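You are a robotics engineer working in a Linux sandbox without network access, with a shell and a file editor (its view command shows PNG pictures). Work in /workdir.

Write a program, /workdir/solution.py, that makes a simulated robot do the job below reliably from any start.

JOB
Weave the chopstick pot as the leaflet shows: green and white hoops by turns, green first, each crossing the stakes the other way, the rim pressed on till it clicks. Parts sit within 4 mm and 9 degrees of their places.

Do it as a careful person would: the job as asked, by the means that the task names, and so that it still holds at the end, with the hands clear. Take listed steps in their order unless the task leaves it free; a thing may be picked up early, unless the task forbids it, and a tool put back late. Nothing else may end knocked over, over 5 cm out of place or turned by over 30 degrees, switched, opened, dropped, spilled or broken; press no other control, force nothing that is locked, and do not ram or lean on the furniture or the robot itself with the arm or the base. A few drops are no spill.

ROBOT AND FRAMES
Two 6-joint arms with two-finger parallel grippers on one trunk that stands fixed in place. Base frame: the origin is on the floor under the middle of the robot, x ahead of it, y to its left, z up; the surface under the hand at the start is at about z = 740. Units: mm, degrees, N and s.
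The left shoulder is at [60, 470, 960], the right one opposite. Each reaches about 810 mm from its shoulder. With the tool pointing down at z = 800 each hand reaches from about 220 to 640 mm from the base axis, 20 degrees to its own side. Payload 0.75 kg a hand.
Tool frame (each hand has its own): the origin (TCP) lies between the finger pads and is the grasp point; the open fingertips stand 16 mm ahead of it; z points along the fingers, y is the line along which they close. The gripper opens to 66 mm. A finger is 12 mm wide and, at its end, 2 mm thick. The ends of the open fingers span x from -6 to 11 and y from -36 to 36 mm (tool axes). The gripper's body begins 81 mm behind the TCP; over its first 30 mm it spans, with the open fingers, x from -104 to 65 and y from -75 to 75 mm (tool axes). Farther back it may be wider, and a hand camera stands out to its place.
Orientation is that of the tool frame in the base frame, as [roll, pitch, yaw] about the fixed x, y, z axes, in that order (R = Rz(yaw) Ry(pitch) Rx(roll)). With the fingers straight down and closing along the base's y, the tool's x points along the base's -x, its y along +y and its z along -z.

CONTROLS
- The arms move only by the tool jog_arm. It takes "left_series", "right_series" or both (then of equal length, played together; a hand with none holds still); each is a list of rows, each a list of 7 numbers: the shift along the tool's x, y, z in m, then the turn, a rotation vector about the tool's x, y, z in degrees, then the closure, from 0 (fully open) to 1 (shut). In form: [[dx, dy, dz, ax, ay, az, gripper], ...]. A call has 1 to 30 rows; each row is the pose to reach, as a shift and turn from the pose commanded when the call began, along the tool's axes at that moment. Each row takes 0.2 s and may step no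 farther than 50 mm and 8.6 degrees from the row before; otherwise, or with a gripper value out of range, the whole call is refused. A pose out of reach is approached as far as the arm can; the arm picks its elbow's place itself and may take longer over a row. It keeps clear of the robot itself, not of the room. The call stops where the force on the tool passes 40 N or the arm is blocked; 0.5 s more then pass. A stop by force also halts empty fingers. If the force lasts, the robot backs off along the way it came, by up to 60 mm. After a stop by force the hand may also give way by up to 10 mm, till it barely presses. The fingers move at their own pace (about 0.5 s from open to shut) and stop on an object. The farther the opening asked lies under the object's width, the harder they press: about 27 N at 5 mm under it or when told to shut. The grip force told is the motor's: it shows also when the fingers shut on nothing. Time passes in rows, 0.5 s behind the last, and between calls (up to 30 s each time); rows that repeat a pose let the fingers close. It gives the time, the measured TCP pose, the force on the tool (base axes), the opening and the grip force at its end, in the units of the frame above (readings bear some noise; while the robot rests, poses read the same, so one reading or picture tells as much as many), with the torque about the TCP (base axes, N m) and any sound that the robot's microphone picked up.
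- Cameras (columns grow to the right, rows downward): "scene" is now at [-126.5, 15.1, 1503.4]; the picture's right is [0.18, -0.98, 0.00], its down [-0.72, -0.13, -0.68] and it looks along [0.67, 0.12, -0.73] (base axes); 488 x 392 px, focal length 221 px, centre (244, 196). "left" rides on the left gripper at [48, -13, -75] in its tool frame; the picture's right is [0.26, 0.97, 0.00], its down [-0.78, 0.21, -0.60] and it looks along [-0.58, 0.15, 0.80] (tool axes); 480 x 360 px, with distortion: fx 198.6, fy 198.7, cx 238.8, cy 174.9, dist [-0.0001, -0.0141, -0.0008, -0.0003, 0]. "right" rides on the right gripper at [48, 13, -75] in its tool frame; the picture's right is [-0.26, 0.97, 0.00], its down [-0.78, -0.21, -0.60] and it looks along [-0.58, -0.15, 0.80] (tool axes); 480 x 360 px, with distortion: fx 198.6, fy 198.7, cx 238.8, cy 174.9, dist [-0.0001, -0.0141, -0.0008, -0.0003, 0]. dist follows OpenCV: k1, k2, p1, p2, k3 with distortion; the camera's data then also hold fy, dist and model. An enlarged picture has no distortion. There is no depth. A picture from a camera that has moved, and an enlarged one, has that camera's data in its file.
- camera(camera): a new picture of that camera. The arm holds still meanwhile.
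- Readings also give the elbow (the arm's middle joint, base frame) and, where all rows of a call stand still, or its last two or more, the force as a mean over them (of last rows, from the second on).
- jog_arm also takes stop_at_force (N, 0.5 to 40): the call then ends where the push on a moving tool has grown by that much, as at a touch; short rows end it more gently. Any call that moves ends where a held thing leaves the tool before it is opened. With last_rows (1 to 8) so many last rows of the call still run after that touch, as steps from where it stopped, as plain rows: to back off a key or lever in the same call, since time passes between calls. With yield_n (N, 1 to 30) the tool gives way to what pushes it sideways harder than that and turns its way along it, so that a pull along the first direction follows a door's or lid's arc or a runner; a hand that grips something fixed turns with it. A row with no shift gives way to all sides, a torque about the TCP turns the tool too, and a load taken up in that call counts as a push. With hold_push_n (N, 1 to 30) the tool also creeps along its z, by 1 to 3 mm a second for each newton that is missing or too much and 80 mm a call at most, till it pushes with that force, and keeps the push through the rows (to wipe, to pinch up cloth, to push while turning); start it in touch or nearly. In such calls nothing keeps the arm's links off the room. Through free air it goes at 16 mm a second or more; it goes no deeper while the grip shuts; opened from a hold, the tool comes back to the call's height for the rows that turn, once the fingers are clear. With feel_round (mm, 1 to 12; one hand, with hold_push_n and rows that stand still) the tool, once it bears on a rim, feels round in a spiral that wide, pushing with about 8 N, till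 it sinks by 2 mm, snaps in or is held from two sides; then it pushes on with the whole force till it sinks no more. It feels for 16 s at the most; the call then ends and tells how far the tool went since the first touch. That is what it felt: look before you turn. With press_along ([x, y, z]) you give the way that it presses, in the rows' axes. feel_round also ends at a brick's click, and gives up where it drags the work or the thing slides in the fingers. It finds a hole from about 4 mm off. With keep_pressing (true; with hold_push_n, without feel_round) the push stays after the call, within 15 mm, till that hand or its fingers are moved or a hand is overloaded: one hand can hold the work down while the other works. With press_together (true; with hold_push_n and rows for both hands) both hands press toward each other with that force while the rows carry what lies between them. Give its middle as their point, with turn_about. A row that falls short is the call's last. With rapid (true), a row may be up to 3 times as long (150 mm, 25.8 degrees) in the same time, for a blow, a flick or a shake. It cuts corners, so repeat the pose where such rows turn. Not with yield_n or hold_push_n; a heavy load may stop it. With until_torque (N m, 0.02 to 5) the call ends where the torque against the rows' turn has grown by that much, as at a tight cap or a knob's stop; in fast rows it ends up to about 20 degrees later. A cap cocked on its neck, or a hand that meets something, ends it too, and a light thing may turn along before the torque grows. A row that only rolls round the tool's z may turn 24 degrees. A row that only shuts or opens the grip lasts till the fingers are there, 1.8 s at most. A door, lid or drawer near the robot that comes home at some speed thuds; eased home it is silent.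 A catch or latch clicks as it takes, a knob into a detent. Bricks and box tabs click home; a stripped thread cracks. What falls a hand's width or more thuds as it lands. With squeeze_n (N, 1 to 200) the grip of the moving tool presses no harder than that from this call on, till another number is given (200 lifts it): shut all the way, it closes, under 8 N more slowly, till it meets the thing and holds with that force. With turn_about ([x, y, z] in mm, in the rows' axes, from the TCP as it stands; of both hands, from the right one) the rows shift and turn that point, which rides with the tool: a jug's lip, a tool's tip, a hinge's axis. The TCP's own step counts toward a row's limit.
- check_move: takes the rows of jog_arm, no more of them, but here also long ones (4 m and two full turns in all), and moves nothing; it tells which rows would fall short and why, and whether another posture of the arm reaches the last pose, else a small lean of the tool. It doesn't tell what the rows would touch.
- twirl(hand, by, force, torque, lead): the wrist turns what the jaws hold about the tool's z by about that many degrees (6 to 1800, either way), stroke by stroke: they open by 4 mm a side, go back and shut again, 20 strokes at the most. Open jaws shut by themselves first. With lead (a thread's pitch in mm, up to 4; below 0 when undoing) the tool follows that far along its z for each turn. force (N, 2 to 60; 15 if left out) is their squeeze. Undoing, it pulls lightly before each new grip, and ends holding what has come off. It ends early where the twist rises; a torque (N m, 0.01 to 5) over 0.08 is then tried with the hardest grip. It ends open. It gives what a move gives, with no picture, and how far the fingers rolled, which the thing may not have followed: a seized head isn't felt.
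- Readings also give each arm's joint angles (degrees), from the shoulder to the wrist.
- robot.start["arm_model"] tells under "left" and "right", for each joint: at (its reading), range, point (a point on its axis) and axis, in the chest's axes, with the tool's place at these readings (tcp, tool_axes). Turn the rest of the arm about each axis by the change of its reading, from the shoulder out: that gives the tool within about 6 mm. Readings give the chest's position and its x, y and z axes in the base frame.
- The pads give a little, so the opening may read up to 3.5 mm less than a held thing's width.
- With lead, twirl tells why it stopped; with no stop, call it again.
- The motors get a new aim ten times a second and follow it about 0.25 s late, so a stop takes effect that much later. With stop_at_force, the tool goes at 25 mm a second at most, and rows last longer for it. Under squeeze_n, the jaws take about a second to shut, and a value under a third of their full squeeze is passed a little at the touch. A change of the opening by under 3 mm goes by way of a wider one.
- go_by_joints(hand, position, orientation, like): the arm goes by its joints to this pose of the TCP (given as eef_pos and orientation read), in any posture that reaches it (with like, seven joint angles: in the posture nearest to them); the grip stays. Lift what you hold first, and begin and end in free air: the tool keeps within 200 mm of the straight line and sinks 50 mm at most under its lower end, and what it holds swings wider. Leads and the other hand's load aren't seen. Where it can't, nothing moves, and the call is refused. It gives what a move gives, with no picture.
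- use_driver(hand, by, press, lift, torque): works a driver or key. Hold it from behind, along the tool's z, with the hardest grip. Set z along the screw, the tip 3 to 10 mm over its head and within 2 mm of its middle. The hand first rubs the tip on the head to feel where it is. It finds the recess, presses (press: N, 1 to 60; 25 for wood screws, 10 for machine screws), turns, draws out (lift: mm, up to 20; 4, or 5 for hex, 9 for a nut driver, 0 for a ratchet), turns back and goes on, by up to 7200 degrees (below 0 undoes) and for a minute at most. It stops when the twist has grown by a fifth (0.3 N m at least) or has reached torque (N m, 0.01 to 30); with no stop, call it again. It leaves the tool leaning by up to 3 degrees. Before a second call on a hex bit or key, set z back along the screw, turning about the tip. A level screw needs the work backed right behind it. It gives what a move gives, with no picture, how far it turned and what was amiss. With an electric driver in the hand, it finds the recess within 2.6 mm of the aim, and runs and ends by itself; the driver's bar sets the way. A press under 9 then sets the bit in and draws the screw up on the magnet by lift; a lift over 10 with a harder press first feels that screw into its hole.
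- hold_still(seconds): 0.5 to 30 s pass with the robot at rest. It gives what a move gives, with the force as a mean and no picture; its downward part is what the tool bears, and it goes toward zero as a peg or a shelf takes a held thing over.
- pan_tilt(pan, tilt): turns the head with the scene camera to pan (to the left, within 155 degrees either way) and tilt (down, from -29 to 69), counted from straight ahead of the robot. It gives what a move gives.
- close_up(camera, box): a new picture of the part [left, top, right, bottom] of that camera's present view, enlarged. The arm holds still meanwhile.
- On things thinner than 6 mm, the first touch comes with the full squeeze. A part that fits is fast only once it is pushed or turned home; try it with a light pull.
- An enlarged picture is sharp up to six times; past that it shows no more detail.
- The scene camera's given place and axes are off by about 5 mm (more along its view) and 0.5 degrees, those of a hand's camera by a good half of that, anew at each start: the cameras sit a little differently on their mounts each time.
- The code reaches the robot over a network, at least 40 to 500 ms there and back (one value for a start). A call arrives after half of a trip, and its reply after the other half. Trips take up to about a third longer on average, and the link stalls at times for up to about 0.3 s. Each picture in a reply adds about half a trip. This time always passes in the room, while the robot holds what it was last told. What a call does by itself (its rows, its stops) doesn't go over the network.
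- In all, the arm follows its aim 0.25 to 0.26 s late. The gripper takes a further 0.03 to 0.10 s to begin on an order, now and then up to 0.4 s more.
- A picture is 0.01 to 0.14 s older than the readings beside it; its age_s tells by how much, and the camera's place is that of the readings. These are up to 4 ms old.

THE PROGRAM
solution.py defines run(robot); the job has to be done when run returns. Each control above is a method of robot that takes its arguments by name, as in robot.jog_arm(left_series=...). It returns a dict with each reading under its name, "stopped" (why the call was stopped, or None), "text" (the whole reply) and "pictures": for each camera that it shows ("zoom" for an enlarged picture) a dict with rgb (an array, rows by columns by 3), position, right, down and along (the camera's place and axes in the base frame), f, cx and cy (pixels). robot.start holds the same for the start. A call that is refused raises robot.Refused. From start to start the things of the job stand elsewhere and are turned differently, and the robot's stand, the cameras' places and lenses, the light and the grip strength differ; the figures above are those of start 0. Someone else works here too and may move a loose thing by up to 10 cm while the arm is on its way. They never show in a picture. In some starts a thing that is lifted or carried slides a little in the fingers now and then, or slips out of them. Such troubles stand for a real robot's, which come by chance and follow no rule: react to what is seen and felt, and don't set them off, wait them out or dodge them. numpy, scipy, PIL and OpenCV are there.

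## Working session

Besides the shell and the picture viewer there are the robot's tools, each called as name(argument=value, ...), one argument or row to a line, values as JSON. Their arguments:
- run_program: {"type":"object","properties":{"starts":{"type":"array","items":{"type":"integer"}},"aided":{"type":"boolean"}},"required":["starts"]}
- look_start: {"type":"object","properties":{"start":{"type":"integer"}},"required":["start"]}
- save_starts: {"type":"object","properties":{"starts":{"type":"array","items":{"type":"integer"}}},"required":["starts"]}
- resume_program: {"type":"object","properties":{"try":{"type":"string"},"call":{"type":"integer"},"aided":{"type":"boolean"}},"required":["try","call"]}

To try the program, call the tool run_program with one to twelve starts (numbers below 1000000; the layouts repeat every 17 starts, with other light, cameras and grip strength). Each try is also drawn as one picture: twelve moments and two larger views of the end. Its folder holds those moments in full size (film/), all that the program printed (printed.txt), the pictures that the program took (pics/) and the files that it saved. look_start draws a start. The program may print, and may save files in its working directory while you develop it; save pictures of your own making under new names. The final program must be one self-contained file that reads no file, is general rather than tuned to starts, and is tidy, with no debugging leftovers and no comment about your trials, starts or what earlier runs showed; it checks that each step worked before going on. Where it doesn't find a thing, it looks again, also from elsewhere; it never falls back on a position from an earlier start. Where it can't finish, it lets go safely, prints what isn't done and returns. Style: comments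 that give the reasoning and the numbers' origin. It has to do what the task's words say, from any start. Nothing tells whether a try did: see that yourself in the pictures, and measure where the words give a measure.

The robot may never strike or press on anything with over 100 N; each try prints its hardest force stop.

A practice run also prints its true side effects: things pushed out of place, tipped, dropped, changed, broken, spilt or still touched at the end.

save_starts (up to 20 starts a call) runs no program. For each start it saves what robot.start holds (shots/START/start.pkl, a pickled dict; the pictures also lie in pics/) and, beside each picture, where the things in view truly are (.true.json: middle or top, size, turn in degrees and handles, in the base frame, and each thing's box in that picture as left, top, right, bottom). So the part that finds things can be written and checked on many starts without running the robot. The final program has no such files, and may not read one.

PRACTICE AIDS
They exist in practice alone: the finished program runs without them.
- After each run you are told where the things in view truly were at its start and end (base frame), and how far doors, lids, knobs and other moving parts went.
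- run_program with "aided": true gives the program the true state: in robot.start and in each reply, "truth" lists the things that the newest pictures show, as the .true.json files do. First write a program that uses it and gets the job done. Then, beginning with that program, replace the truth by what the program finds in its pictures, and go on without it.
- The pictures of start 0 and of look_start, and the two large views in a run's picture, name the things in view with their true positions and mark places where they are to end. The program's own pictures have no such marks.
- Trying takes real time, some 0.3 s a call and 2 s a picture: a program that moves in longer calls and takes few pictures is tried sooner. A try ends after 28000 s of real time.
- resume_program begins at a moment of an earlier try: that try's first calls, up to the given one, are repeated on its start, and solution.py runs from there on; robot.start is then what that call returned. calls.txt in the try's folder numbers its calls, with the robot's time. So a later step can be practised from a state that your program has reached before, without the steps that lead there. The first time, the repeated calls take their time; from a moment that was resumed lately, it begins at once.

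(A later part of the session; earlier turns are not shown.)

run_program(
  starts=[55,56,57,58,59,60],
)

```text
start 55: the program ran to its end; ended at 1211 s after 729 calls; force stops 0; side effects: none; picture: runs/035_start55/film.png
truly, at the start (base frame, mm): wooden pot foot middle [371.0, 114.0, 753.0], turned -22.0 degrees; bamboo stake middle [250.0, 137.0, 821.0], turned -86.0 degrees; bamboo stake middle [251.0, 113.0, 821.0], turned -86.0 degrees; bamboo stake middle [253.0, 81.0, 821.0], turned -86.0 degrees; bamboo stake middle [255.0, 57.0, 821.0], turned -86.0 degrees; bamboo stake middle [257.0, 26.0, 821.0], turned -86.0 degrees; bamboo stake middle [259.0, 1.0, 821.0], turned -86.0 degrees; bamboo stake middle [261.0, -27.0, 821.0], turned -86.0 degrees; bamboo stake middle [263.0, -58.0, 821.0], turned -86.0 degrees; strap hoop middle [280.0, 245.0, 747.0], turned -101.0 degrees; strap hoop middle [241.0, -162.0, 747.0], turned -74.0 degrees; strap hoop middle [266.0, 413.0, 747.0], turned 43.0 degrees; strap hoop middle [237.0, -309.0, 747.0], turned -54.0 degrees; strap hoop middle [497.0, 257.0, 747.0], turned 98.0 degrees; strap hoop middle [353.0, -41.0, 747.0], turned 171.0 degrees; strap hoop middle [523.0, 373.0, 747.0], turned 92.0 degrees
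truly, at the end (base frame, mm): wooden pot foot middle [360.0, 127.0, 753.0], turned -19.0 degrees; bamboo stake middle [376.0, 93.0, 819.0], turned -64.0 degrees; bamboo stake middle [395.0, 115.0, 819.0], turned 161.0 degrees; bamboo stake middle [347.0, 92.0, 819.0], turned -110.0 degrees; bamboo stake middle [394.0, 144.0, 819.0], turned -155.0 degrees; bamboo stake middle [326.0, 111.0, 819.0], turned -154.0 degrees; bamboo stake middle [372.0, 163.0, 819.0], turned -110.0 degrees; bamboo stake middle [324.0, 140.0, 819.0], turned 161.0 degrees; bamboo stake middle [343.0, 162.0, 819.0], turned 116.0 degrees; strap hoop middle [359.0, 127.0, 863.0], turned -64.0 degrees; strap hoop middle [361.0, 129.0, 818.0], turned -110.0 degrees; strap hoop middle [359.0, 128.0, 773.0], turned 26.0 degrees; strap hoop middle [359.0, 126.0, 848.0], turned -109.0 degrees; strap hoop middle [361.0, 128.0, 803.0], turned 117.0 degrees; strap hoop middle [359.0, 129.0, 788.0], turned 71.0 degrees; strap hoop middle [359.0, 128.0, 833.0], turned 115.0 degrees
Trying again: the white hoop is not where it was.
The pot is woven, and its rim has clicked.

start 56: the program ran to its end; ended at 1110 s after 641 calls; force stops 0; side effects: none; picture: runs/035_start56/film.png
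truly, at the start (base frame, mm): wooden pot foot middle [582.0, 120.0, 753.0], turned -68.0 degrees; bamboo stake middle [445.0, 201.0, 821.0], turned -92.0 degrees; bamboo stake middle [444.0, 176.0, 821.0], turned -92.0 degrees; bamboo stake middle [443.0, 145.0, 821.0], turned -92.0 degrees; bamboo stake middle [442.0, 120.0, 821.0], turned -92.0 degrees; bamboo stake middle [441.0, 89.0, 821.0], turned -92.0 degrees; bamboo stake middle [441.0, 64.0, 821.0], turned -92.0 degrees; strap hoop middle [354.0, 283.0, 747.0], turned -88.0 degrees; strap hoop middle [320.0, 0.0, 747.0], turned -63.0 degrees; strap hoop middle [327.0, 408.0, 747.0], turned 79.0 degrees; strap hoop middle [335.0, -292.0, 747.0], turned 54.0 degrees; strap hoop middle [532.0, 367.0, 747.0], turned 155.0 degrees; strap hoop middle [446.0, -115.0, 747.0], turned -14.0 degrees; strap hoop middle [493.0, 499.0, 747.0], turned -46.0 degrees; strap hoop middle [621.0, -287.0, 747.0], turned 103.0 degrees; pot rim middle [603.0, -42.0, 747.0], turned 23.0 degrees
truly, at the end (base frame, mm): wooden pot foot middle [540.0, 361.0, 753.0], turned -66.0 degrees; bamboo stake middle [575.0, 348.0, 819.0], turned -21.0 degrees; bamboo stake middle [575.0, 377.0, 819.0], turned -156.0 degrees; bamboo stake middle [555.0, 327.0, 819.0], turned -66.0 degrees; bamboo stake middle [554.0, 397.0, 819.0], turned -111.0 degrees; bamboo stake middle [526.0, 326.0, 819.0], turned -111.0 degrees; bamboo stake middle [525.0, 396.0, 819.0], turned -66.0 degrees; strap hoop middle [538.0, 362.0, 803.0], turned -66.0 degrees; strap hoop middle [538.0, 362.0, 788.0], turned -20.0 degrees; strap hoop middle [540.0, 362.0, 833.0], turned 24.0 degrees; strap hoop middle [539.0, 360.0, 848.0], turned 159.0 degrees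; strap hoop middle [538.0, 363.0, 863.0], turned -156.0 degrees; strap hoop middle [538.0, 362.0, 818.0], turned 68.0 degrees; strap hoop middle [540.0, 361.0, 773.0], turned -65.0 degrees; strap hoop middle [541.0, 363.0, 878.0], turned -111.0 degrees; pot rim middle [540.0, 361.0, 894.0], turned 42.0 degrees
Trying again: the green hoop is not where it was.
The pot is woven, and its rim has clicked.

start 57: the program ran to its end; ended at 1437 s after 818 calls; force stops 0; side effects: none; picture: runs/035_start57/film.png
truly, at the start (base frame, mm): wooden pot foot middle [551.0, 144.0, 753.0], turned -178.0 degrees; bamboo stake middle [316.0, 141.0, 821.0], turned -95.0 degrees; bamboo stake middle [313.0, 117.0, 821.0], turned -95.0 degrees; bamboo stake middle [310.0, 86.0, 821.0], turned -95.0 degrees; bamboo stake middle [308.0, 61.0, 821.0], turned -95.0 degrees; bamboo stake middle [305.0, 30.0, 821.0], turned -95.0 degrees; bamboo stake middle [303.0, 5.0, 821.0], turned -95.0 degrees; bamboo stake middle [300.0, -22.0, 821.0], turned -95.0 degrees; bamboo stake middle [297.0, -54.0, 821.0], turned -95.0 degrees; strap hoop middle [303.0, 245.0, 747.0], turned -88.0 degrees; strap hoop middle [278.0, -162.0, 747.0], turned -87.0 degrees; strap hoop middle [290.0, 382.0, 747.0], turned 117.0 degrees; strap hoop middle [268.0, -319.0, 747.0], turned -37.0 degrees; strap hoop middle [420.0, 153.0, 747.0], turned -153.0 degrees; strap hoop middle [409.0, -89.0, 747.0], turned -17.0 degrees; strap hoop middle [462.0, 425.0, 747.0], turned 154.0 degrees
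truly, at the end (base frame, mm): wooden pot foot middle [523.0, 264.0, 753.0], turned -179.0 degrees; bamboo stake middle [550.0, 238.0, 819.0], turned -44.0 degrees; bamboo stake middle [561.0, 265.0, 819.0], turned -179.0 degrees; bamboo stake middle [523.0, 227.0, 819.0], turned -89.0 degrees; bamboo stake middle [549.0, 292.0, 819.0], turned -134.0 degrees; bamboo stake middle [496.0, 238.0, 819.0], turned -134.0 degrees; bamboo stake middle [523.0, 303.0, 819.0], turned -90.0 degrees; bamboo stake middle [485.0, 264.0, 819.0], turned -179.0 degrees; bamboo stake middle [496.0, 292.0, 819.0], turned 135.0 degrees; strap hoop middle [523.0, 265.0, 773.0], turned -86.0 degrees; strap hoop middle [522.0, 266.0, 818.0], turned -135.0 degrees; strap hoop middle [522.0, 266.0, 833.0], turned 90.0 degrees; strap hoop middle [521.0, 265.0, 848.0], turned -131.0 degrees; strap hoop middle [522.0, 265.0, 863.0], turned -90.0 degrees; strap hoop middle [522.0, 265.0, 788.0], turned -45.0 degrees; strap hoop middle [522.0, 266.0, 803.0], turned 91.0 degrees
Trying again: the green hoop is not where it was.
Trying again: the fingers missed the white hoop.
The pot is woven, and its rim has clicked.

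start 58: the program ran to its end; ended at 1569 s after 775 calls; force stops 0; side effects: none; picture: runs/035_start58/film.png
truly, at the start (base frame, mm): wooden pot foot middle [431.0, 101.0, 753.0], turned -73.0 degrees; bamboo stake middle [318.0, 289.0, 821.0], turned -96.0 degrees; bamboo stake middle [315.0, 264.0, 821.0], turned -96.0 degrees; bamboo stake middle [312.0, 233.0, 821.0], turned -96.0 degrees; bamboo stake middle [309.0, 209.0, 821.0], turned -96.0 degrees; bamboo stake middle [306.0, 177.0, 821.0], turned -96.0 degrees; bamboo stake middle [303.0, 153.0, 821.0], turned -96.0 degrees; bamboo stake middle [300.0, 125.0, 821.0], turned -96.0 degrees; bamboo stake middle [297.0, 94.0, 821.0], turned -96.0 degrees; strap hoop middle [407.0, 232.0, 747.0], turned -178.0 degrees; strap hoop middle [399.0, -152.0, 747.0], turned -46.0 degrees; strap hoop middle [342.0, 495.0, 747.0], turned -80.0 degrees; strap hoop middle [339.0, -289.0, 747.0], turned 153.0 degrees; strap hoop middle [537.0, 278.0, 747.0], turned -68.0 degrees; strap hoop middle [448.0, -26.0, 747.0], turned -99.0 degrees; strap hoop middle [559.0, 420.0, 747.0], turned -141.0 degrees
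truly, at the end (base frame, mm): wooden pot foot middle [425.0, 107.0, 753.0], turned -70.0 degrees; bamboo stake middle [459.0, 91.0, 819.0], turned 155.0 degrees; bamboo stake middle [438.0, 72.0, 819.0], turned -70.0 degrees; bamboo stake middle [461.0, 120.0, 819.0], turned -160.0 degrees; bamboo stake middle [409.0, 72.0, 819.0], turned -115.0 degrees; bamboo stake middle [441.0, 141.0, 819.0], turned -115.0 degrees; bamboo stake middle [390.0, 94.0, 819.0], turned -160.0 degrees; bamboo stake middle [412.0, 143.0, 819.0], turned -70.0 degrees; bamboo stake middle [390.0, 123.0, 819.0], turned 155.0 degrees; strap hoop middle [424.0, 108.0, 863.0], turned 109.0 degrees; strap hoop middle [426.0, 108.0, 818.0], turned -24.0 degrees; strap hoop middle [424.0, 108.0, 833.0], turned -70.0 degrees; strap hoop middle [424.0, 107.0, 848.0], turned 155.0 degrees; strap hoop middle [424.0, 108.0, 803.0], turned -70.0 degrees; strap hoop middle [424.0, 107.0, 788.0], turned -115.0 degrees; strap hoop middle [424.0, 107.0, 773.0], turned -160.0 degrees
Trying again: the white hoop is not where it was.
The pot is woven, and its rim has clicked.

start 59: the program ran to its end; ended at 1056 s after 648 calls; force stops 0; side effects: none; picture: runs/035_start59/film.png
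truly, at the start (base frame, mm): wooden pot foot middle [404.0, 167.0, 753.0], turned 152.0 degrees; bamboo stake middle [250.0, 304.0, 821.0], turned -99.0 degrees; bamboo stake middle [246.0, 280.0, 821.0], turned -99.0 degrees; bamboo stake middle [241.0, 249.0, 821.0], turned -99.0 degrees; bamboo stake middle [237.0, 225.0, 821.0], turned -99.0 degrees; bamboo stake middle [232.0, 194.0, 821.0], turned -99.0 degrees; bamboo stake middle [228.0, 170.0, 821.0], turned -99.0 degrees; bamboo stake middle [223.0, 142.0, 821.0], turned -99.0 degrees; bamboo stake middle [218.0, 111.0, 821.0], turned -99.0 degrees; strap hoop middle [250.0, 431.0, 747.0], turned -109.0 degrees; strap hoop middle [259.0, 0.0, 747.0], turned -90.0 degrees; strap hoop middle [250.0, 642.0, 747.0], turned -157.0 degrees; strap hoop middle [246.0, -212.0, 747.0], turned -113.0 degrees; strap hoop middle [400.0, 341.0, 747.0], turned 136.0 degrees; strap hoop middle [380.0, 18.0, 747.0], turned 149.0 degrees; strap hoop middle [411.0, 532.0, 747.0], turned -43.0 degrees
truly, at the end (base frame, mm): wooden pot foot middle [394.0, 181.0, 753.0], turned 154.0 degrees; bamboo stake middle [429.0, 164.0, 819.0], turned 154.0 degrees; bamboo stake middle [407.0, 145.0, 819.0], turned -71.0 degrees; bamboo stake middle [430.0, 193.0, 819.0], turned -161.0 degrees; bamboo stake middle [378.0, 147.0, 819.0], turned -116.0 degrees; bamboo stake middle [411.0, 215.0, 819.0], turned -116.0 degrees; bamboo stake middle [359.0, 169.0, 819.0], turned -161.0 degrees; bamboo stake middle [382.0, 217.0, 819.0], turned -71.0 degrees; bamboo stake middle [360.0, 198.0, 819.0], turned 154.0 degrees; strap hoop middle [393.0, 182.0, 833.0], turned -71.0 degrees; strap hoop middle [394.0, 182.0, 788.0], turned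 -117.0 degrees; strap hoop middle [396.0, 181.0, 863.0], turned -158.0 degrees; strap hoop middle [394.0, 182.0, 848.0], turned -116.0 degrees; strap hoop middle [393.0, 182.0, 803.0], turned 109.0 degrees; strap hoop middle [394.0, 182.0, 818.0], turned 154.0 degrees; strap hoop middle [393.0, 182.0, 773.0], turned -72.0 degrees
Trying again: the white hoop has slipped from the fingers.
The pot is woven, and its rim has clicked.

start 60: the program ran to its end; ended at 1356 s after 732 calls; force stops 0; side effects: none; picture: runs/035_start60/film.png
truly, at the start (base frame, mm): wooden pot foot middle [559.0, 46.0, 753.0], turned -73.0 degrees; bamboo stake middle [331.0, 108.0, 821.0], turned -84.0 degrees; bamboo stake middle [334.0, 83.0, 821.0], turned -84.0 degrees; bamboo stake middle [337.0, 52.0, 821.0], turned -84.0 degrees; bamboo stake middle [339.0, 27.0, 821.0], turned -84.0 degrees; bamboo stake middle [342.0, -4.0, 821.0], turned -84.0 degrees; bamboo stake middle [344.0, -28.0, 821.0], turned -84.0 degrees; bamboo stake middle [347.0, -56.0, 821.0], turned -84.0 degrees; bamboo stake middle [350.0, -88.0, 821.0], turned -84.0 degrees; strap hoop middle [332.0, 271.0, 747.0], turned -102.0 degrees; strap hoop middle [366.0, -203.0, 747.0], turned -86.0 degrees; strap hoop middle [405.0, 454.0, 747.0], turned 79.0 degrees; strap hoop middle [357.0, -324.0, 747.0], turned 125.0 degrees; strap hoop middle [500.0, 207.0, 747.0], turned -67.0 degrees; strap hoop middle [487.0, -95.0, 747.0], turned -106.0 degrees; strap hoop middle [605.0, 354.0, 747.0], turned 148.0 degrees
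truly, at the end (base frame, mm): wooden pot foot middle [456.0, 178.0, 753.0], turned -95.0 degrees; bamboo stake middle [480.0, 149.0, 819.0], turned -50.0 degrees; bamboo stake middle [494.0, 174.0, 819.0], turned 175.0 degrees; bamboo stake middle [453.0, 140.0, 819.0], turned -95.0 degrees; bamboo stake middle [486.0, 202.0, 819.0], turned -140.0 degrees; bamboo stake middle [427.0, 153.0, 819.0], turned -140.0 degrees; bamboo stake middle [460.0, 216.0, 819.0], turned -95.0 degrees; bamboo stake middle [418.0, 181.0, 819.0], turned 175.0 degrees; bamboo stake middle [432.0, 207.0, 819.0], turned 130.0 degrees; strap hoop middle [455.0, 179.0, 863.0], turned -139.0 degrees; strap hoop middle [456.0, 178.0, 818.0], turned 174.0 degrees; strap hoop middle [455.0, 179.0, 833.0], turned 39.0 degrees; strap hoop middle [455.0, 179.0, 848.0], turned 83.0 degrees; strap hoop middle [455.0, 178.0, 773.0], turned -50.0 degrees; strap hoop middle [455.0, 178.0, 788.0], turned -95.0 degrees; strap hoop middle [456.0, 178.0, 803.0], turned 130.0 degrees
The pot is woven, and its rim has clicked.
```

run_program(
  starts=[61,62,63,64,65,66],
)

```text
start 61: the program ran to its end; ended at 1745 s after 860 calls; force stops 0; side effects: none; picture: runs/036_start61/film.png
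truly, at the start (base frame, mm): wooden pot foot middle [509.0, 175.0, 753.0], turned 104.0 degrees; bamboo stake middle [364.0, 235.0, 821.0], turned -108.0 degrees; bamboo stake middle [357.0, 212.0, 821.0], turned -108.0 degrees; bamboo stake middle [347.0, 182.0, 821.0], turned -108.0 degrees; bamboo stake middle [339.0, 158.0, 821.0], turned -108.0 degrees; bamboo stake middle [329.0, 129.0, 821.0], turned -108.0 degrees; bamboo stake middle [322.0, 105.0, 821.0], turned -108.0 degrees; bamboo stake middle [313.0, 79.0, 821.0], turned -108.0 degrees; bamboo stake middle [303.0, 49.0, 821.0], turned -108.0 degrees; strap hoop middle [274.0, 349.0, 747.0], turned -52.0 degrees; strap hoop middle [308.0, -131.0, 747.0], turned -96.0 degrees; strap hoop middle [311.0, 475.0, 747.0], turned 88.0 degrees; strap hoop middle [305.0, -277.0, 747.0], turned 119.0 degrees; strap hoop middle [460.0, 355.0, 747.0], turned -120.0 degrees; strap hoop middle [439.0, -70.0, 747.0], turned 0.0 degrees; strap hoop middle [498.0, 488.0, 747.0], turned -144.0 degrees
truly, at the end (base frame, mm): wooden pot foot middle [467.0, 192.0, 753.0], turned 109.0 degrees; bamboo stake middle [502.0, 175.0, 819.0], turned 153.0 degrees; bamboo stake middle [479.0, 157.0, 819.0], turned -71.0 degrees; bamboo stake middle [503.0, 204.0, 819.0], turned -161.0 degrees; bamboo stake middle [451.0, 159.0, 819.0], turned -116.0 degrees; bamboo stake middle [485.0, 226.0, 820.0], turned -116.0 degrees; bamboo stake middle [432.0, 180.0, 819.0], turned -161.0 degrees; bamboo stake middle [455.0, 228.0, 819.0], turned -71.0 degrees; bamboo stake middle [433.0, 210.0, 820.0], turned 154.0 degrees; strap hoop middle [466.0, 194.0, 803.0], turned -71.0 degrees; strap hoop middle [467.0, 192.0, 788.0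], turned -116.0 degrees; strap hoop middle [469.0, 194.0, 863.0], turned 108.0 degrees; strap hoop middle [469.0, 194.0, 848.0], turned 153.0 degrees; strap hoop middle [466.0, 194.0, 833.0], turned -162.0 degrees; strap hoop middle [466.0, 193.0, 818.0], turned -27.0 degrees; strap hoop middle [467.0, 192.0, 773.0], turned -161.0 degrees
Trying again: the white hoop is not where it was.
Trying again: the rim has not clicked.
Trying again: the rim has not clicked.
The pot is woven, and its rim has clicked.

start 62: the program ran to its end; ended at 1676 s after 829 calls; force stops 0; side effects: none; picture: runs/036_start62/film.png
truly, at the start (base frame, mm): wooden pot foot middle [655.0, 114.0, 753.0], turned -122.0 degrees; bamboo stake middle [346.0, 112.0, 821.0], turned -78.0 degrees; bamboo stake middle [351.0, 88.0, 821.0], turned -78.0 degrees; bamboo stake middle [358.0, 57.0, 821.0], turned -78.0 degrees; bamboo stake middle [364.0, 33.0, 821.0], turned -78.0 degrees; bamboo stake middle [370.0, 2.0, 821.0], turned -78.0 degrees; bamboo stake middle [376.0, -22.0, 821.0], turned -78.0 degrees; bamboo stake middle [382.0, -49.0, 821.0], turned -78.0 degrees; bamboo stake middle [388.0, -80.0, 821.0], turned -78.0 degrees; strap hoop middle [385.0, 220.0, 747.0], turned -82.0 degrees; strap hoop middle [506.0, -66.0, 747.0], turned -88.0 degrees; strap hoop middle [387.0, 368.0, 747.0], turned -73.0 degrees; strap hoop middle [398.0, -299.0, 747.0], turned -38.0 degrees; strap hoop middle [506.0, 199.0, 747.0], turned -90.0 degrees; strap hoop middle [484.0, -177.0, 747.0], turned 7.0 degrees; strap hoop middle [576.0, 336.0, 747.0], turned 69.0 degrees
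truly, at the end (base frame, mm): wooden pot foot middle [499.0, 226.0, 753.0], turned -101.0 degrees; bamboo stake middle [537.0, 218.0, 819.0], turned 169.0 degrees; bamboo stake middle [521.0, 194.0, 819.0], turned -56.0 degrees; bamboo stake middle [531.0, 247.0, 819.0], turned -146.0 degrees; bamboo stake middle [492.0, 188.0, 819.0], turned -101.0 degrees; bamboo stake middle [506.0, 263.0, 819.0], turned -100.0 degrees; bamboo stake middle [468.0, 205.0, 819.0], turned -146.0 degrees; bamboo stake middle [478.0, 258.0, 819.0], turned -56.0 degrees; bamboo stake middle [462.0, 233.0, 819.0], turned 169.0 degrees; strap hoop middle [500.0, 227.0, 863.0], turned -54.0 degrees; strap hoop middle [500.0, 224.0, 788.0], turned 170.0 degrees; strap hoop middle [500.0, 227.0, 773.0], turned -56.0 degrees; strap hoop middle [499.0, 227.0, 848.0], turned 77.0 degrees; strap hoop middle [500.0, 226.0, 833.0], turned 33.0 degrees; strap hoop middle [501.0, 227.0, 818.0], turned -9.0 degrees; strap hoop middle [499.0, 226.0, 803.0], turned 125.0 degrees
Trying again: the white hoop is not where it was.
The pot is woven, and its rim has clicked.

start 63: the program ran to its end; ended at 1429 s after 721 calls; force stops 0; side effects: none; picture: runs/036_start63/film.png
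truly, at the start (base frame, mm): wooden pot foot middle [547.0, 52.0, 753.0], turned 10.0 degrees; bamboo stake middle [299.0, 158.0, 821.0], turned -63.0 degrees; bamboo stake middle [310.0, 136.0, 821.0], turned -63.0 degrees; bamboo stake middle [325.0, 108.0, 821.0], turned -63.0 degrees; bamboo stake middle [336.0, 86.0, 821.0], turned -63.0 degrees; bamboo stake middle [351.0, 59.0, 821.0], turned -63.0 degrees; bamboo stake middle [362.0, 37.0, 821.0], turned -63.0 degrees; bamboo stake middle [375.0, 12.0, 821.0], turned -63.0 degrees; bamboo stake middle [389.0, -16.0, 821.0], turned -63.0 degrees; strap hoop middle [355.0, 327.0, 747.0], turned -116.0 degrees; strap hoop middle [329.0, -119.0, 747.0], turned -53.0 degrees; strap hoop middle [341.0, 477.0, 747.0], turned -171.0 degrees; strap hoop middle [351.0, -283.0, 747.0], turned -115.0 degrees; strap hoop middle [563.0, 213.0, 747.0], turned 78.0 degrees; strap hoop middle [485.0, -81.0, 747.0], turned -4.0 degrees; strap hoop middle [509.0, 461.0, 747.0], turned -48.0 degrees
truly, at the end (base frame, mm): wooden pot foot middle [439.0, 166.0, 753.0], turned 13.0 degrees; bamboo stake middle [471.0, 146.0, 819.0], turned -32.0 degrees; bamboo stake middle [448.0, 129.0, 819.0], turned -77.0 degrees; bamboo stake middle [476.0, 175.0, 819.0], turned -167.0 degrees; bamboo stake middle [419.0, 134.0, 819.0], turned -122.0 degrees; bamboo stake middle [459.0, 199.0, 819.0], turned -122.0 degrees; bamboo stake middle [402.0, 158.0, 819.0], turned -167.0 degrees; bamboo stake middle [431.0, 203.0, 819.0], turned -77.0 degrees; bamboo stake middle [407.0, 186.0, 819.0], turned 148.0 degrees; strap hoop middle [440.0, 167.0, 803.0], turned -164.0 degrees; strap hoop middle [439.0, 166.0, 788.0], turned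 -33.0 degrees; strap hoop middle [438.0, 167.0, 833.0], turned -167.0 degrees; strap hoop middle [440.0, 168.0, 848.0], turned -32.0 degrees; strap hoop middle [438.0, 167.0, 863.0], turned 13.0 degrees; strap hoop middle [439.0, 167.0, 818.0], turned 57.0 degrees; strap hoop middle [439.0, 166.0, 773.0], turned -77.0 degrees
The pot is woven, and its rim has clicked.

start 64: the program ran to its end; ended at 1151 s after 677 calls; force stops 0; side effects: none; picture: runs/036_start64/film.png
truly, at the start (base frame, mm): wooden pot foot middle [475.0, 9.0, 753.0], turned -152.0 degrees; bamboo stake middle [263.0, 142.0, 821.0], turned -90.0 degrees; bamboo stake middle [263.0, 117.0, 821.0], turned -90.0 degrees; bamboo stake middle [263.0, 86.0, 821.0], turned -90.0 degrees; bamboo stake middle [263.0, 61.0, 821.0], turned -90.0 degrees; bamboo stake middle [263.0, 30.0, 821.0], turned -90.0 degrees; bamboo stake middle [263.0, 5.0, 821.0], turned -90.0 degrees; bamboo stake middle [263.0, -23.0, 821.0], turned -90.0 degrees; bamboo stake middle [263.0, -54.0, 821.0], turned -90.0 degrees; strap hoop middle [279.0, 241.0, 747.0], turned -89.0 degrees; strap hoop middle [302.0, -148.0, 747.0], turned 87.0 degrees; strap hoop middle [304.0, 412.0, 747.0], turned -76.0 degrees; strap hoop middle [303.0, -321.0, 747.0], turned 11.0 degrees; strap hoop middle [481.0, 242.0, 747.0], turned 2.0 degrees; strap hoop middle [439.0, -153.0, 747.0], turned 95.0 degrees; strap hoop middle [446.0, 425.0, 747.0], turned -167.0 degrees
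truly, at the end (base frame, mm): wooden pot foot middle [395.0, 93.0, 753.0], turned -148.0 degrees; bamboo stake middle [415.0, 61.0, 819.0], turned -58.0 degrees; bamboo stake middle [432.0, 84.0, 819.0], turned 166.0 degrees; bamboo stake middle [386.0, 56.0, 819.0], turned -104.0 degrees; bamboo stake middle [428.0, 113.0, 819.0], turned -149.0 degrees; bamboo stake middle [363.0, 73.0, 819.0], turned -148.0 degrees; bamboo stake middle [404.0, 130.0, 819.0], turned -103.0 degrees; bamboo stake middle [358.0, 101.0, 819.0], turned 167.0 degrees; bamboo stake middle [375.0, 125.0, 819.0], turned 121.0 degrees; strap hoop middle [395.0, 93.0, 773.0], turned -59.0 degrees; strap hoop middle [395.0, 93.0, 788.0], turned 77.0 degrees; strap hoop middle [394.0, 94.0, 833.0], turned -59.0 degrees; strap hoop middle [396.0, 95.0, 848.0], turned 76.0 degrees; strap hoop middle [395.0, 93.0, 803.0], turned 31.0 degrees; strap hoop middle [394.0, 94.0, 818.0], turned 76.0 degrees; strap hoop middle [395.0, 94.0, 863.0], turned -145.0 degrees
The pot is woven, and its rim has clicked.

start 65: the program ran to its end; ended at 1640 s after 879 calls; force stops 0; side effects: none; picture: runs/036_start65/film.png
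truly, at the start (base frame, mm): wooden pot foot middle [454.0, 93.0, 753.0], turned 69.0 degrees; bamboo stake middle [275.0, 176.0, 821.0], turned -90.0 degrees; bamboo stake middle [275.0, 152.0, 821.0], turned -90.0 degrees; bamboo stake middle [275.0, 120.0, 821.0], turned -90.0 degrees; bamboo stake middle [275.0, 96.0, 821.0], turned -90.0 degrees; bamboo stake middle [275.0, 64.0, 821.0], turned -90.0 degrees; bamboo stake middle [275.0, 40.0, 821.0], turned -90.0 degrees; bamboo stake middle [275.0, 12.0, 821.0], turned -90.0 degrees; bamboo stake middle [275.0, -20.0, 821.0], turned -90.0 degrees; strap hoop middle [296.0, 299.0, 747.0], turned -151.0 degrees; strap hoop middle [269.0, -121.0, 747.0], turned 82.0 degrees; strap hoop middle [361.0, 463.0, 747.0], turned -20.0 degrees; strap hoop middle [335.0, -252.0, 747.0], turned -20.0 degrees; strap hoop middle [454.0, 247.0, 747.0], turned -171.0 degrees; strap hoop middle [423.0, -129.0, 747.0], turned 16.0 degrees; strap hoop middle [482.0, 373.0, 747.0], turned 11.0 degrees
truly, at the end (base frame, mm): wooden pot foot middle [389.0, 117.0, 753.0], turned 70.0 degrees; bamboo stake middle [425.0, 104.0, 819.0], turned 160.0 degrees; bamboo stake middle [405.0, 82.0, 819.0], turned -65.0 degrees; bamboo stake middle [376.0, 81.0, 819.0], turned -110.0 degrees; bamboo stake middle [423.0, 133.0, 819.0], turned -155.0 degrees; bamboo stake middle [355.0, 101.0, 819.0], turned -155.0 degrees; bamboo stake middle [402.0, 152.0, 819.0], turned -110.0 degrees; bamboo stake middle [353.0, 130.0, 819.0], turned 160.0 degrees; bamboo stake middle [373.0, 151.0, 819.0], turned 115.0 degrees; strap hoop middle [389.0, 118.0, 803.0], turned -155.0 degrees; strap hoop middle [389.0, 117.0, 788.0], turned 70.0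 degrees; strap hoop middle [388.0, 117.0, 863.0], turned 25.0 degrees; strap hoop middle [388.0, 118.0, 848.0], turned -17.0 degrees; strap hoop middle [389.0, 118.0, 773.0], turned -155.0 degrees; strap hoop middle [390.0, 118.0, 818.0], turned -20.0 degrees; strap hoop middle [388.0, 118.0, 833.0], turned 25.0 degrees
Trying again: the white hoop does not go over the stakes.
The pot is woven, and its rim has clicked.

start 66: the program ran to its end; ended at 1392 s after 796 calls; force stops 6, the hardest at 52 N; side effects: none; picture: runs/036_start66/film.png
truly, at the start (base frame, mm): wooden pot foot middle [409.0, 137.0, 753.0], turned 170.0 degrees; bamboo stake middle [221.0, 259.0, 821.0], turned -90.0 degrees; bamboo stake middle [222.0, 235.0, 821.0], turned -90.0 degrees; bamboo stake middle [222.0, 203.0, 821.0], turned -90.0 degrees; bamboo stake middle [222.0, 179.0, 821.0], turned -90.0 degrees; bamboo stake middle [222.0, 147.0, 821.0], turned -90.0 degrees; bamboo stake middle [222.0, 123.0, 821.0], turned -90.0 degrees; bamboo stake middle [222.0, 95.0, 821.0], turned -90.0 degrees; bamboo stake middle [222.0, 63.0, 821.0], turned -90.0 degrees; strap hoop middle [221.0, 336.0, 747.0], turned -89.0 degrees; strap hoop middle [235.0, -32.0, 747.0], turned 42.0 degrees; strap hoop middle [231.0, 455.0, 747.0], turned 47.0 degrees; strap hoop middle [295.0, -306.0, 747.0], turned -21.0 degrees; strap hoop middle [362.0, 338.0, 747.0], turned 66.0 degrees; strap hoop middle [368.0, -85.0, 747.0], turned -17.0 degrees; strap hoop middle [364.0, 508.0, 747.0], turned 14.0 degrees
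truly, at the end (base frame, mm): wooden pot foot middle [377.0, 375.0, 753.0], turned -111.0 degrees; bamboo stake middle [412.0, 390.0, 819.0], turned 24.0 degrees; bamboo stake middle [392.0, 410.0, 820.0], turned -111.0 degrees; bamboo stake middle [413.0, 360.0, 820.0], turned -21.0 degrees; bamboo stake middle [364.0, 409.0, 820.0], turned -66.0 degrees; bamboo stake middle [393.0, 340.0, 820.0], turned -66.0 degrees; bamboo stake middle [342.0, 388.0, 820.0], turned -21.0 degrees; bamboo stake middle [363.0, 340.0, 819.0], turned -111.0 degrees; bamboo stake middle [342.0, 360.0, 819.0], turned -157.0 degrees; strap hoop middle [384.0, 375.0, 863.0], turned 24.0 degrees; strap hoop middle [378.0, 374.0, 788.0], turned 161.0 degrees; strap hoop middle [379.0, 375.0, 833.0], turned -159.0 degrees; strap hoop middle [379.0, 373.0, 848.0], turned 70.0 degrees; strap hoop middle [377.0, 374.0, 773.0], turned 113.0 degrees; strap hoop middle [378.0, 374.0, 818.0], turned 67.0 degrees; strap hoop middle [378.0, 373.0, 803.0], turned 112.0 degrees
Trying again: the white hoop is not seen in the fingers.
Trying again: the white hoop is not where it was.
Trying again: the white hoop is nowhere near its old place.
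Trying again: the white hoop has slipped from the fingers.
Trying again: the foot is not where it was.
Trying again: found no foot.
Trying again: the left arm was stopped: stopped in row 23 (left hand): the force on the tool passed its limit at 40 N (the readings are from after the stop); the commanded pose is now the measured one.
Trying again: the left arm was stopped: stopped in row 12 (left hand): the force on the tool passed its limit at 40 N (the readings are from after the stop); the commanded pose is now the measured one.
Trying again: the left arm was stopped: stopped in row 12 (left hand): the force on the tool passed its limit at 40 N (the readings are from after the stop); the commanded pose is now the measured one.
Trying again: the left arm was stopped: stopped in row 12 (left hand): the force on the tool passed its limit at 52 N (the readings are from after the stop); the commanded pose is now the measured one.
Trying again: the left arm was stopped: stopped in row 12 (left hand): the force on the tool passed its limit at 40 N (the readings are from after the stop); the commanded pose is now the measured one.
Trying again: the left arm was stopped: stopped in row 5 (left hand): the force on the tool passed its limit at 44 N (the readings are from after the stop); the commanded pose is now the measured one.
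Not done: 0 stakes and 0 hoops are missing, and the rim is not pressed on.
```

```bash
cd /workdir; ls; ls runs | tail -20; cmp solution.py /tmp/solution_035.py && echo same; wc -l solution.py src/*; cat runs/036_start66/printed.txt; ls runs/036_start66; ls runs/036_start66/pics | wc -l; wc -l runs/036_start66/calls.txt
```

```text
__pycache__
build.sh
dev
final.sh
pics
runs
shots
solution.py
src
start0
033_start131
034_start103
034_start105
034_start111
034_start113
034_start116
034_start125
034_start132
035_start55
035_start56
035_start57
035_start58
035_start59
035_start60
036_start61
036_start62
036_start63
036_start64
036_start65
036_start66
same
  1941 solution.py
   127 src/a_geom.py
   230 src/b_view.py
   346 src/c_arm.py
   351 src/d_parts.py
   939 src/e_job.py
     7 src/head.txt
  3941 total
Trying again: the white hoop is not seen in the fingers.
Trying again: the white hoop is not where it was.
Trying again: the white hoop is nowhere near its old place.
Trying again: the white hoop has slipped from the fingers.
Trying again: the foot is not where it was.
Trying again: found no foot.
Trying again: the left arm was stopped: stopped in row 23 (left hand): the force on the tool passed its limit at 40 N (the readings are from after the stop); the commanded pose is now the measured one.
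Trying again: the left arm was stopped: stopped in row 12 (left hand): the force on the tool passed its limit at 40 N (the readings are from after the stop); the commanded pose is now the measured one.
Trying again: the left arm was stopped: stopped in row 12 (left hand): the force on the tool passed its limit at 40 N (the readings are from after the stop); the commanded pose is now the measured one.
Trying again: the left arm was stopped: stopped in row 12 (left hand): the force on the tool passed its limit at 52 N (the readings are from after the stop); the commanded pose is now the measured one.
Trying again: the left arm was stopped: stopped in row 12 (left hand): the force on the tool passed its limit at 40 N (the readings are from after the stop); the commanded pose is now the measured one.
Trying again: the left arm was stopped: stopped in row 5 (left hand): the force on the tool passed its limit at 44 N (the readings are from after the stop); the commanded pose is now the measured one.
Not done: 0 stakes and 0 hoops are missing, and the rim is not pressed on.
calls.txt
film
film.png
pics
printed.txt
solution.py
542
796 runs/036_start66/calls.txt
```

View /workdir/runs/036_start66/film.png

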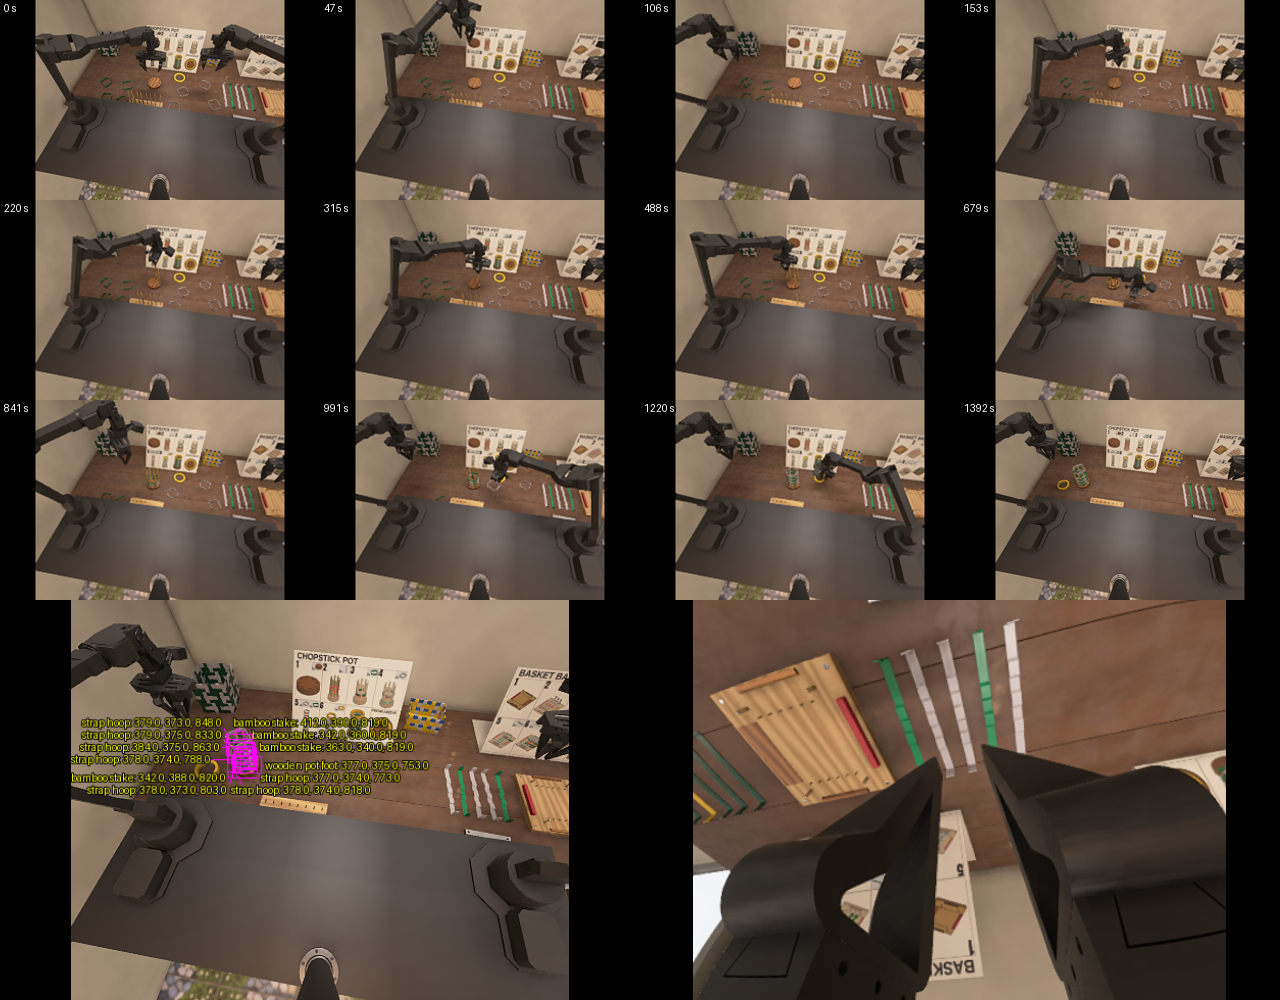

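```bash
cd /workdir; sed -n 640,800p runs/036_start66/calls.txt | cut -c1-170; ls runs/036_start66/pics | grep png | tail -50 | tr '\n' ' '; cat /tmp/sheet.py
```

```text
640 1085.9 s close_up
641 1086.5 s close_up
642 1089.0 s jog_arm
643 1091.2 s jog_arm
644 1093.4 s jog_arm
645 1095.6 s jog_arm
646 1097.9 s jog_arm
647 1098.1 s close_up
648 1100.6 s jog_arm
649 1102.8 s jog_arm
650 1105.0 s jog_arm
651 1107.2 s jog_arm
652 1109.4 s jog_arm
653 1109.5 s close_up
654 1111.4 s jog_arm
655 1111.5 s close_up
656 1111.8 s close_up
657 1113.6 s jog_arm
658 1113.7 s close_up
659 1114.1 s close_up
660 1115.6 s jog_arm
661 1117.0 s jog_arm
662 1119.2 s jog_arm
663 1119.3 s close_up
664 1125.2 s jog_arm
665 1129.6 s jog_arm
666 1129.8 s close_up
667 1131.7 s jog_arm
668 1131.8 s close_up
669 1134.1 s jog_arm
670 1136.3 s jog_arm
671 1137.9 s jog_arm
672 1139.3 s jog_arm
673 1141.1 s jog_arm
674 1141.2 s close_up
675 1146.8 s jog_arm
676 1150.1 s jog_arm
677 1150.9 s go_by_joints
678 1153.5 s jog_arm
679 1153.6 s close_up
680 1158.9 s jog_arm
681 1165.1 s jog_arm
682 1165.2 s close_up
683 1167.1 s jog_arm
684 1167.2 s close_up
685 1169.8 s jog_arm
686 1172.0 s jog_arm
687 1174.2 s jog_arm
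688 1176.4 s jog_arm
689 1178.0 s jog_arm
690 1179.4 s jog_arm
691 1180.6 s jog_arm
692 1182.0 s jog_arm
693 1183.8 s jog_arm
694 1183.9 s close_up
695 1189.7 s jog_arm
696 1189.9 s close_up
697 1191.5 s jog_arm
698 1191.6 s close_up
699 1192.4 s close_up
700 1194.8 s jog_arm
701 1197.0 s jog_arm
702 1197.1 s close_up
703 1199.0 s jog_arm
704 1199.1 s close_up
705 1199.5 s close_up
706 1201.5 s jog_arm
707 1202.9 s jog_arm
708 1204.9 s jog_arm
709 1205.0 s close_up
710 1209.9 s jog_arm
711 1216.5 s jog_arm
712 1218.1 s jog_arm
713 1218.2 s close_up
714 1220.1 s jog_arm
715 1220.2 s close_up
716 1222.5 s jog_arm
717 1224.8 s jog_arm
718 1227.0 s jog_arm
719 1229.0 s jog_arm
720 1230.4 s jog_arm
721 1232.2 s jog_arm
722 1232.3 s close_up
723 1238.1 s jog_arm
724 1240.1 s jog_arm
725 1241.9 s jog_arm
726 1243.3 s jog_arm
727 1245.3 s jog_arm
728 1245.4 s close_up
729 1252.2 s jog_arm
730 1254.6 s jog_arm
731 1261.0 s jog_arm
732 1261.1 s close_up
733 1263.0 s jog_arm
734 1263.1 s close_up
735 1265.4 s jog_arm
736 1267.6 s jog_arm
737 1269.8 s jog_arm
738 1271.7 s jog_arm
739 1273.0 s jog_arm
740 1274.8 s jog_arm
741 1275.0 s close_up
742 1279.5 s jog_arm
743 1279.6 s close_up
744 1282.5 s jog_arm
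745 1282.6 s close_up
746 1283.0 s close_up
747 1285.3 s jog_arm
748 1287.5 s jog_arm
749 1289.7 s jog_arm
750 1291.9 s jog_arm
751 1294.1 s jog_arm
752 1294.2 s close_up
753 1296.5 s jog_arm
754 1296.5 s close_up
755 1298.3 s jog_arm
756 1298.5 s close_up
757 1300.8 s jog_arm
758 1303.4 s jog_arm
759 1303.5 s close_up
760 1303.9 s close_up
761 1307.0 s jog_arm
762 1307.8 s go_by_joints
763 1309.4 s jog_arm
764 1309.5 s close_up
765 1313.6 s jog_arm
766 1313.7 s close_up
767 1319.8 s jog_arm
768 1319.9 s close_up
769 1322.0 s jog_arm
770 1322.9 s go_by_joints
771 1326.3 s jog_arm
772 1326.4 s close_up
773 1332.7 s jog_arm
774 1336.3 s jog_arm
775 1337.1 s go_by_joints
776 1340.2 s jog_arm
777 1344.0 s jog_arm
778 1344.9 s go_by_joints
779 1348.0 s jog_arm
780 1351.8 s jog_arm
781 1352.6 s go_by_joints
782 1355.7 s jog_arm
783 1359.8 s jog_arm
784 1360.6 s go_by_joints
785 1363.8 s jog_arm
786 1367.8 s jog_arm
787 1368.6 s go_by_joints
788 1371.7 s jog_arm
789 1373.3 s jog_arm
790 1377.5 s jog_arm
791 1378.3 s go_by_joints
792 1382.7 s jog_arm
793 1384.8 s jog_arm
794 1386.2 s jog_arm
795 1388.2 s jog_arm
796 1391.8 s jog_arm
674_zoom.png 676_zoom.png 677_zoom.png 681_zoom.png 683_zoom.png 685_zoom.png 690_zoom.png 692_zoom.png 694_zoom.png 695_zoom.png 701_zoom.png 708_zoom.png 710_zoom.png 711_zoom.png 713_zoom.png 714_zoom.png 718_zoom.png 721_zoom.png 723_zoom.png 729_zoom.png 734_zoom.png 738_zoom.png 740_zoom.png 750_zoom.png 752_zoom.png 754_zoom.png 755_zoom.png 758_zoom.png 760_zoom.png 761_zoom.png 765_zoom.png 769_zoom.png 772_zoom.png 779_zoom.png 785_zoom.png 789_zoom.png 791_zoom.png 798_zoom.png 800_zoom.png 802_zoom.png 803_zoom.png 810_zoom.png 812_zoom.png 814_zoom.png 817_zoom.png 818_zoom.png 822_zoom.png 824_zoom.png 826_zoom.png 830_zoom.png import glob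,cv2,numpy as np,sys
run,a,b=sys.argv[1],int(sys.argv[2]),int(sys.argv[3]); W=int(sys.argv[4]) if len(sys.argv)>4 else 320
fs=[f for f in sorted(glob.glob(f'/workdir/runs/{run}/pics/*zoom.png')) if a<=int(f.split('/')[-1].split('_')[0])<=b]
ims=[]
for f in fs:
    im=cv2.resize(cv2.imread(f),(W,W*3//4),interpolation=cv2.INTER_AREA); cv2.putText(im,f.split('/')[-1].split('_')[0],(4,16),0,.6,(0,255,255),2); ims.append(im)
n=1600//W
while len(ims)%n: ims.append(ims[0]*0)
cv2.imwrite('/tmp/m2.png',np.vstack([np.hstack(ims[i:i+n]) for i in range(0,len(ims),n)]))
print(len(fs))
```

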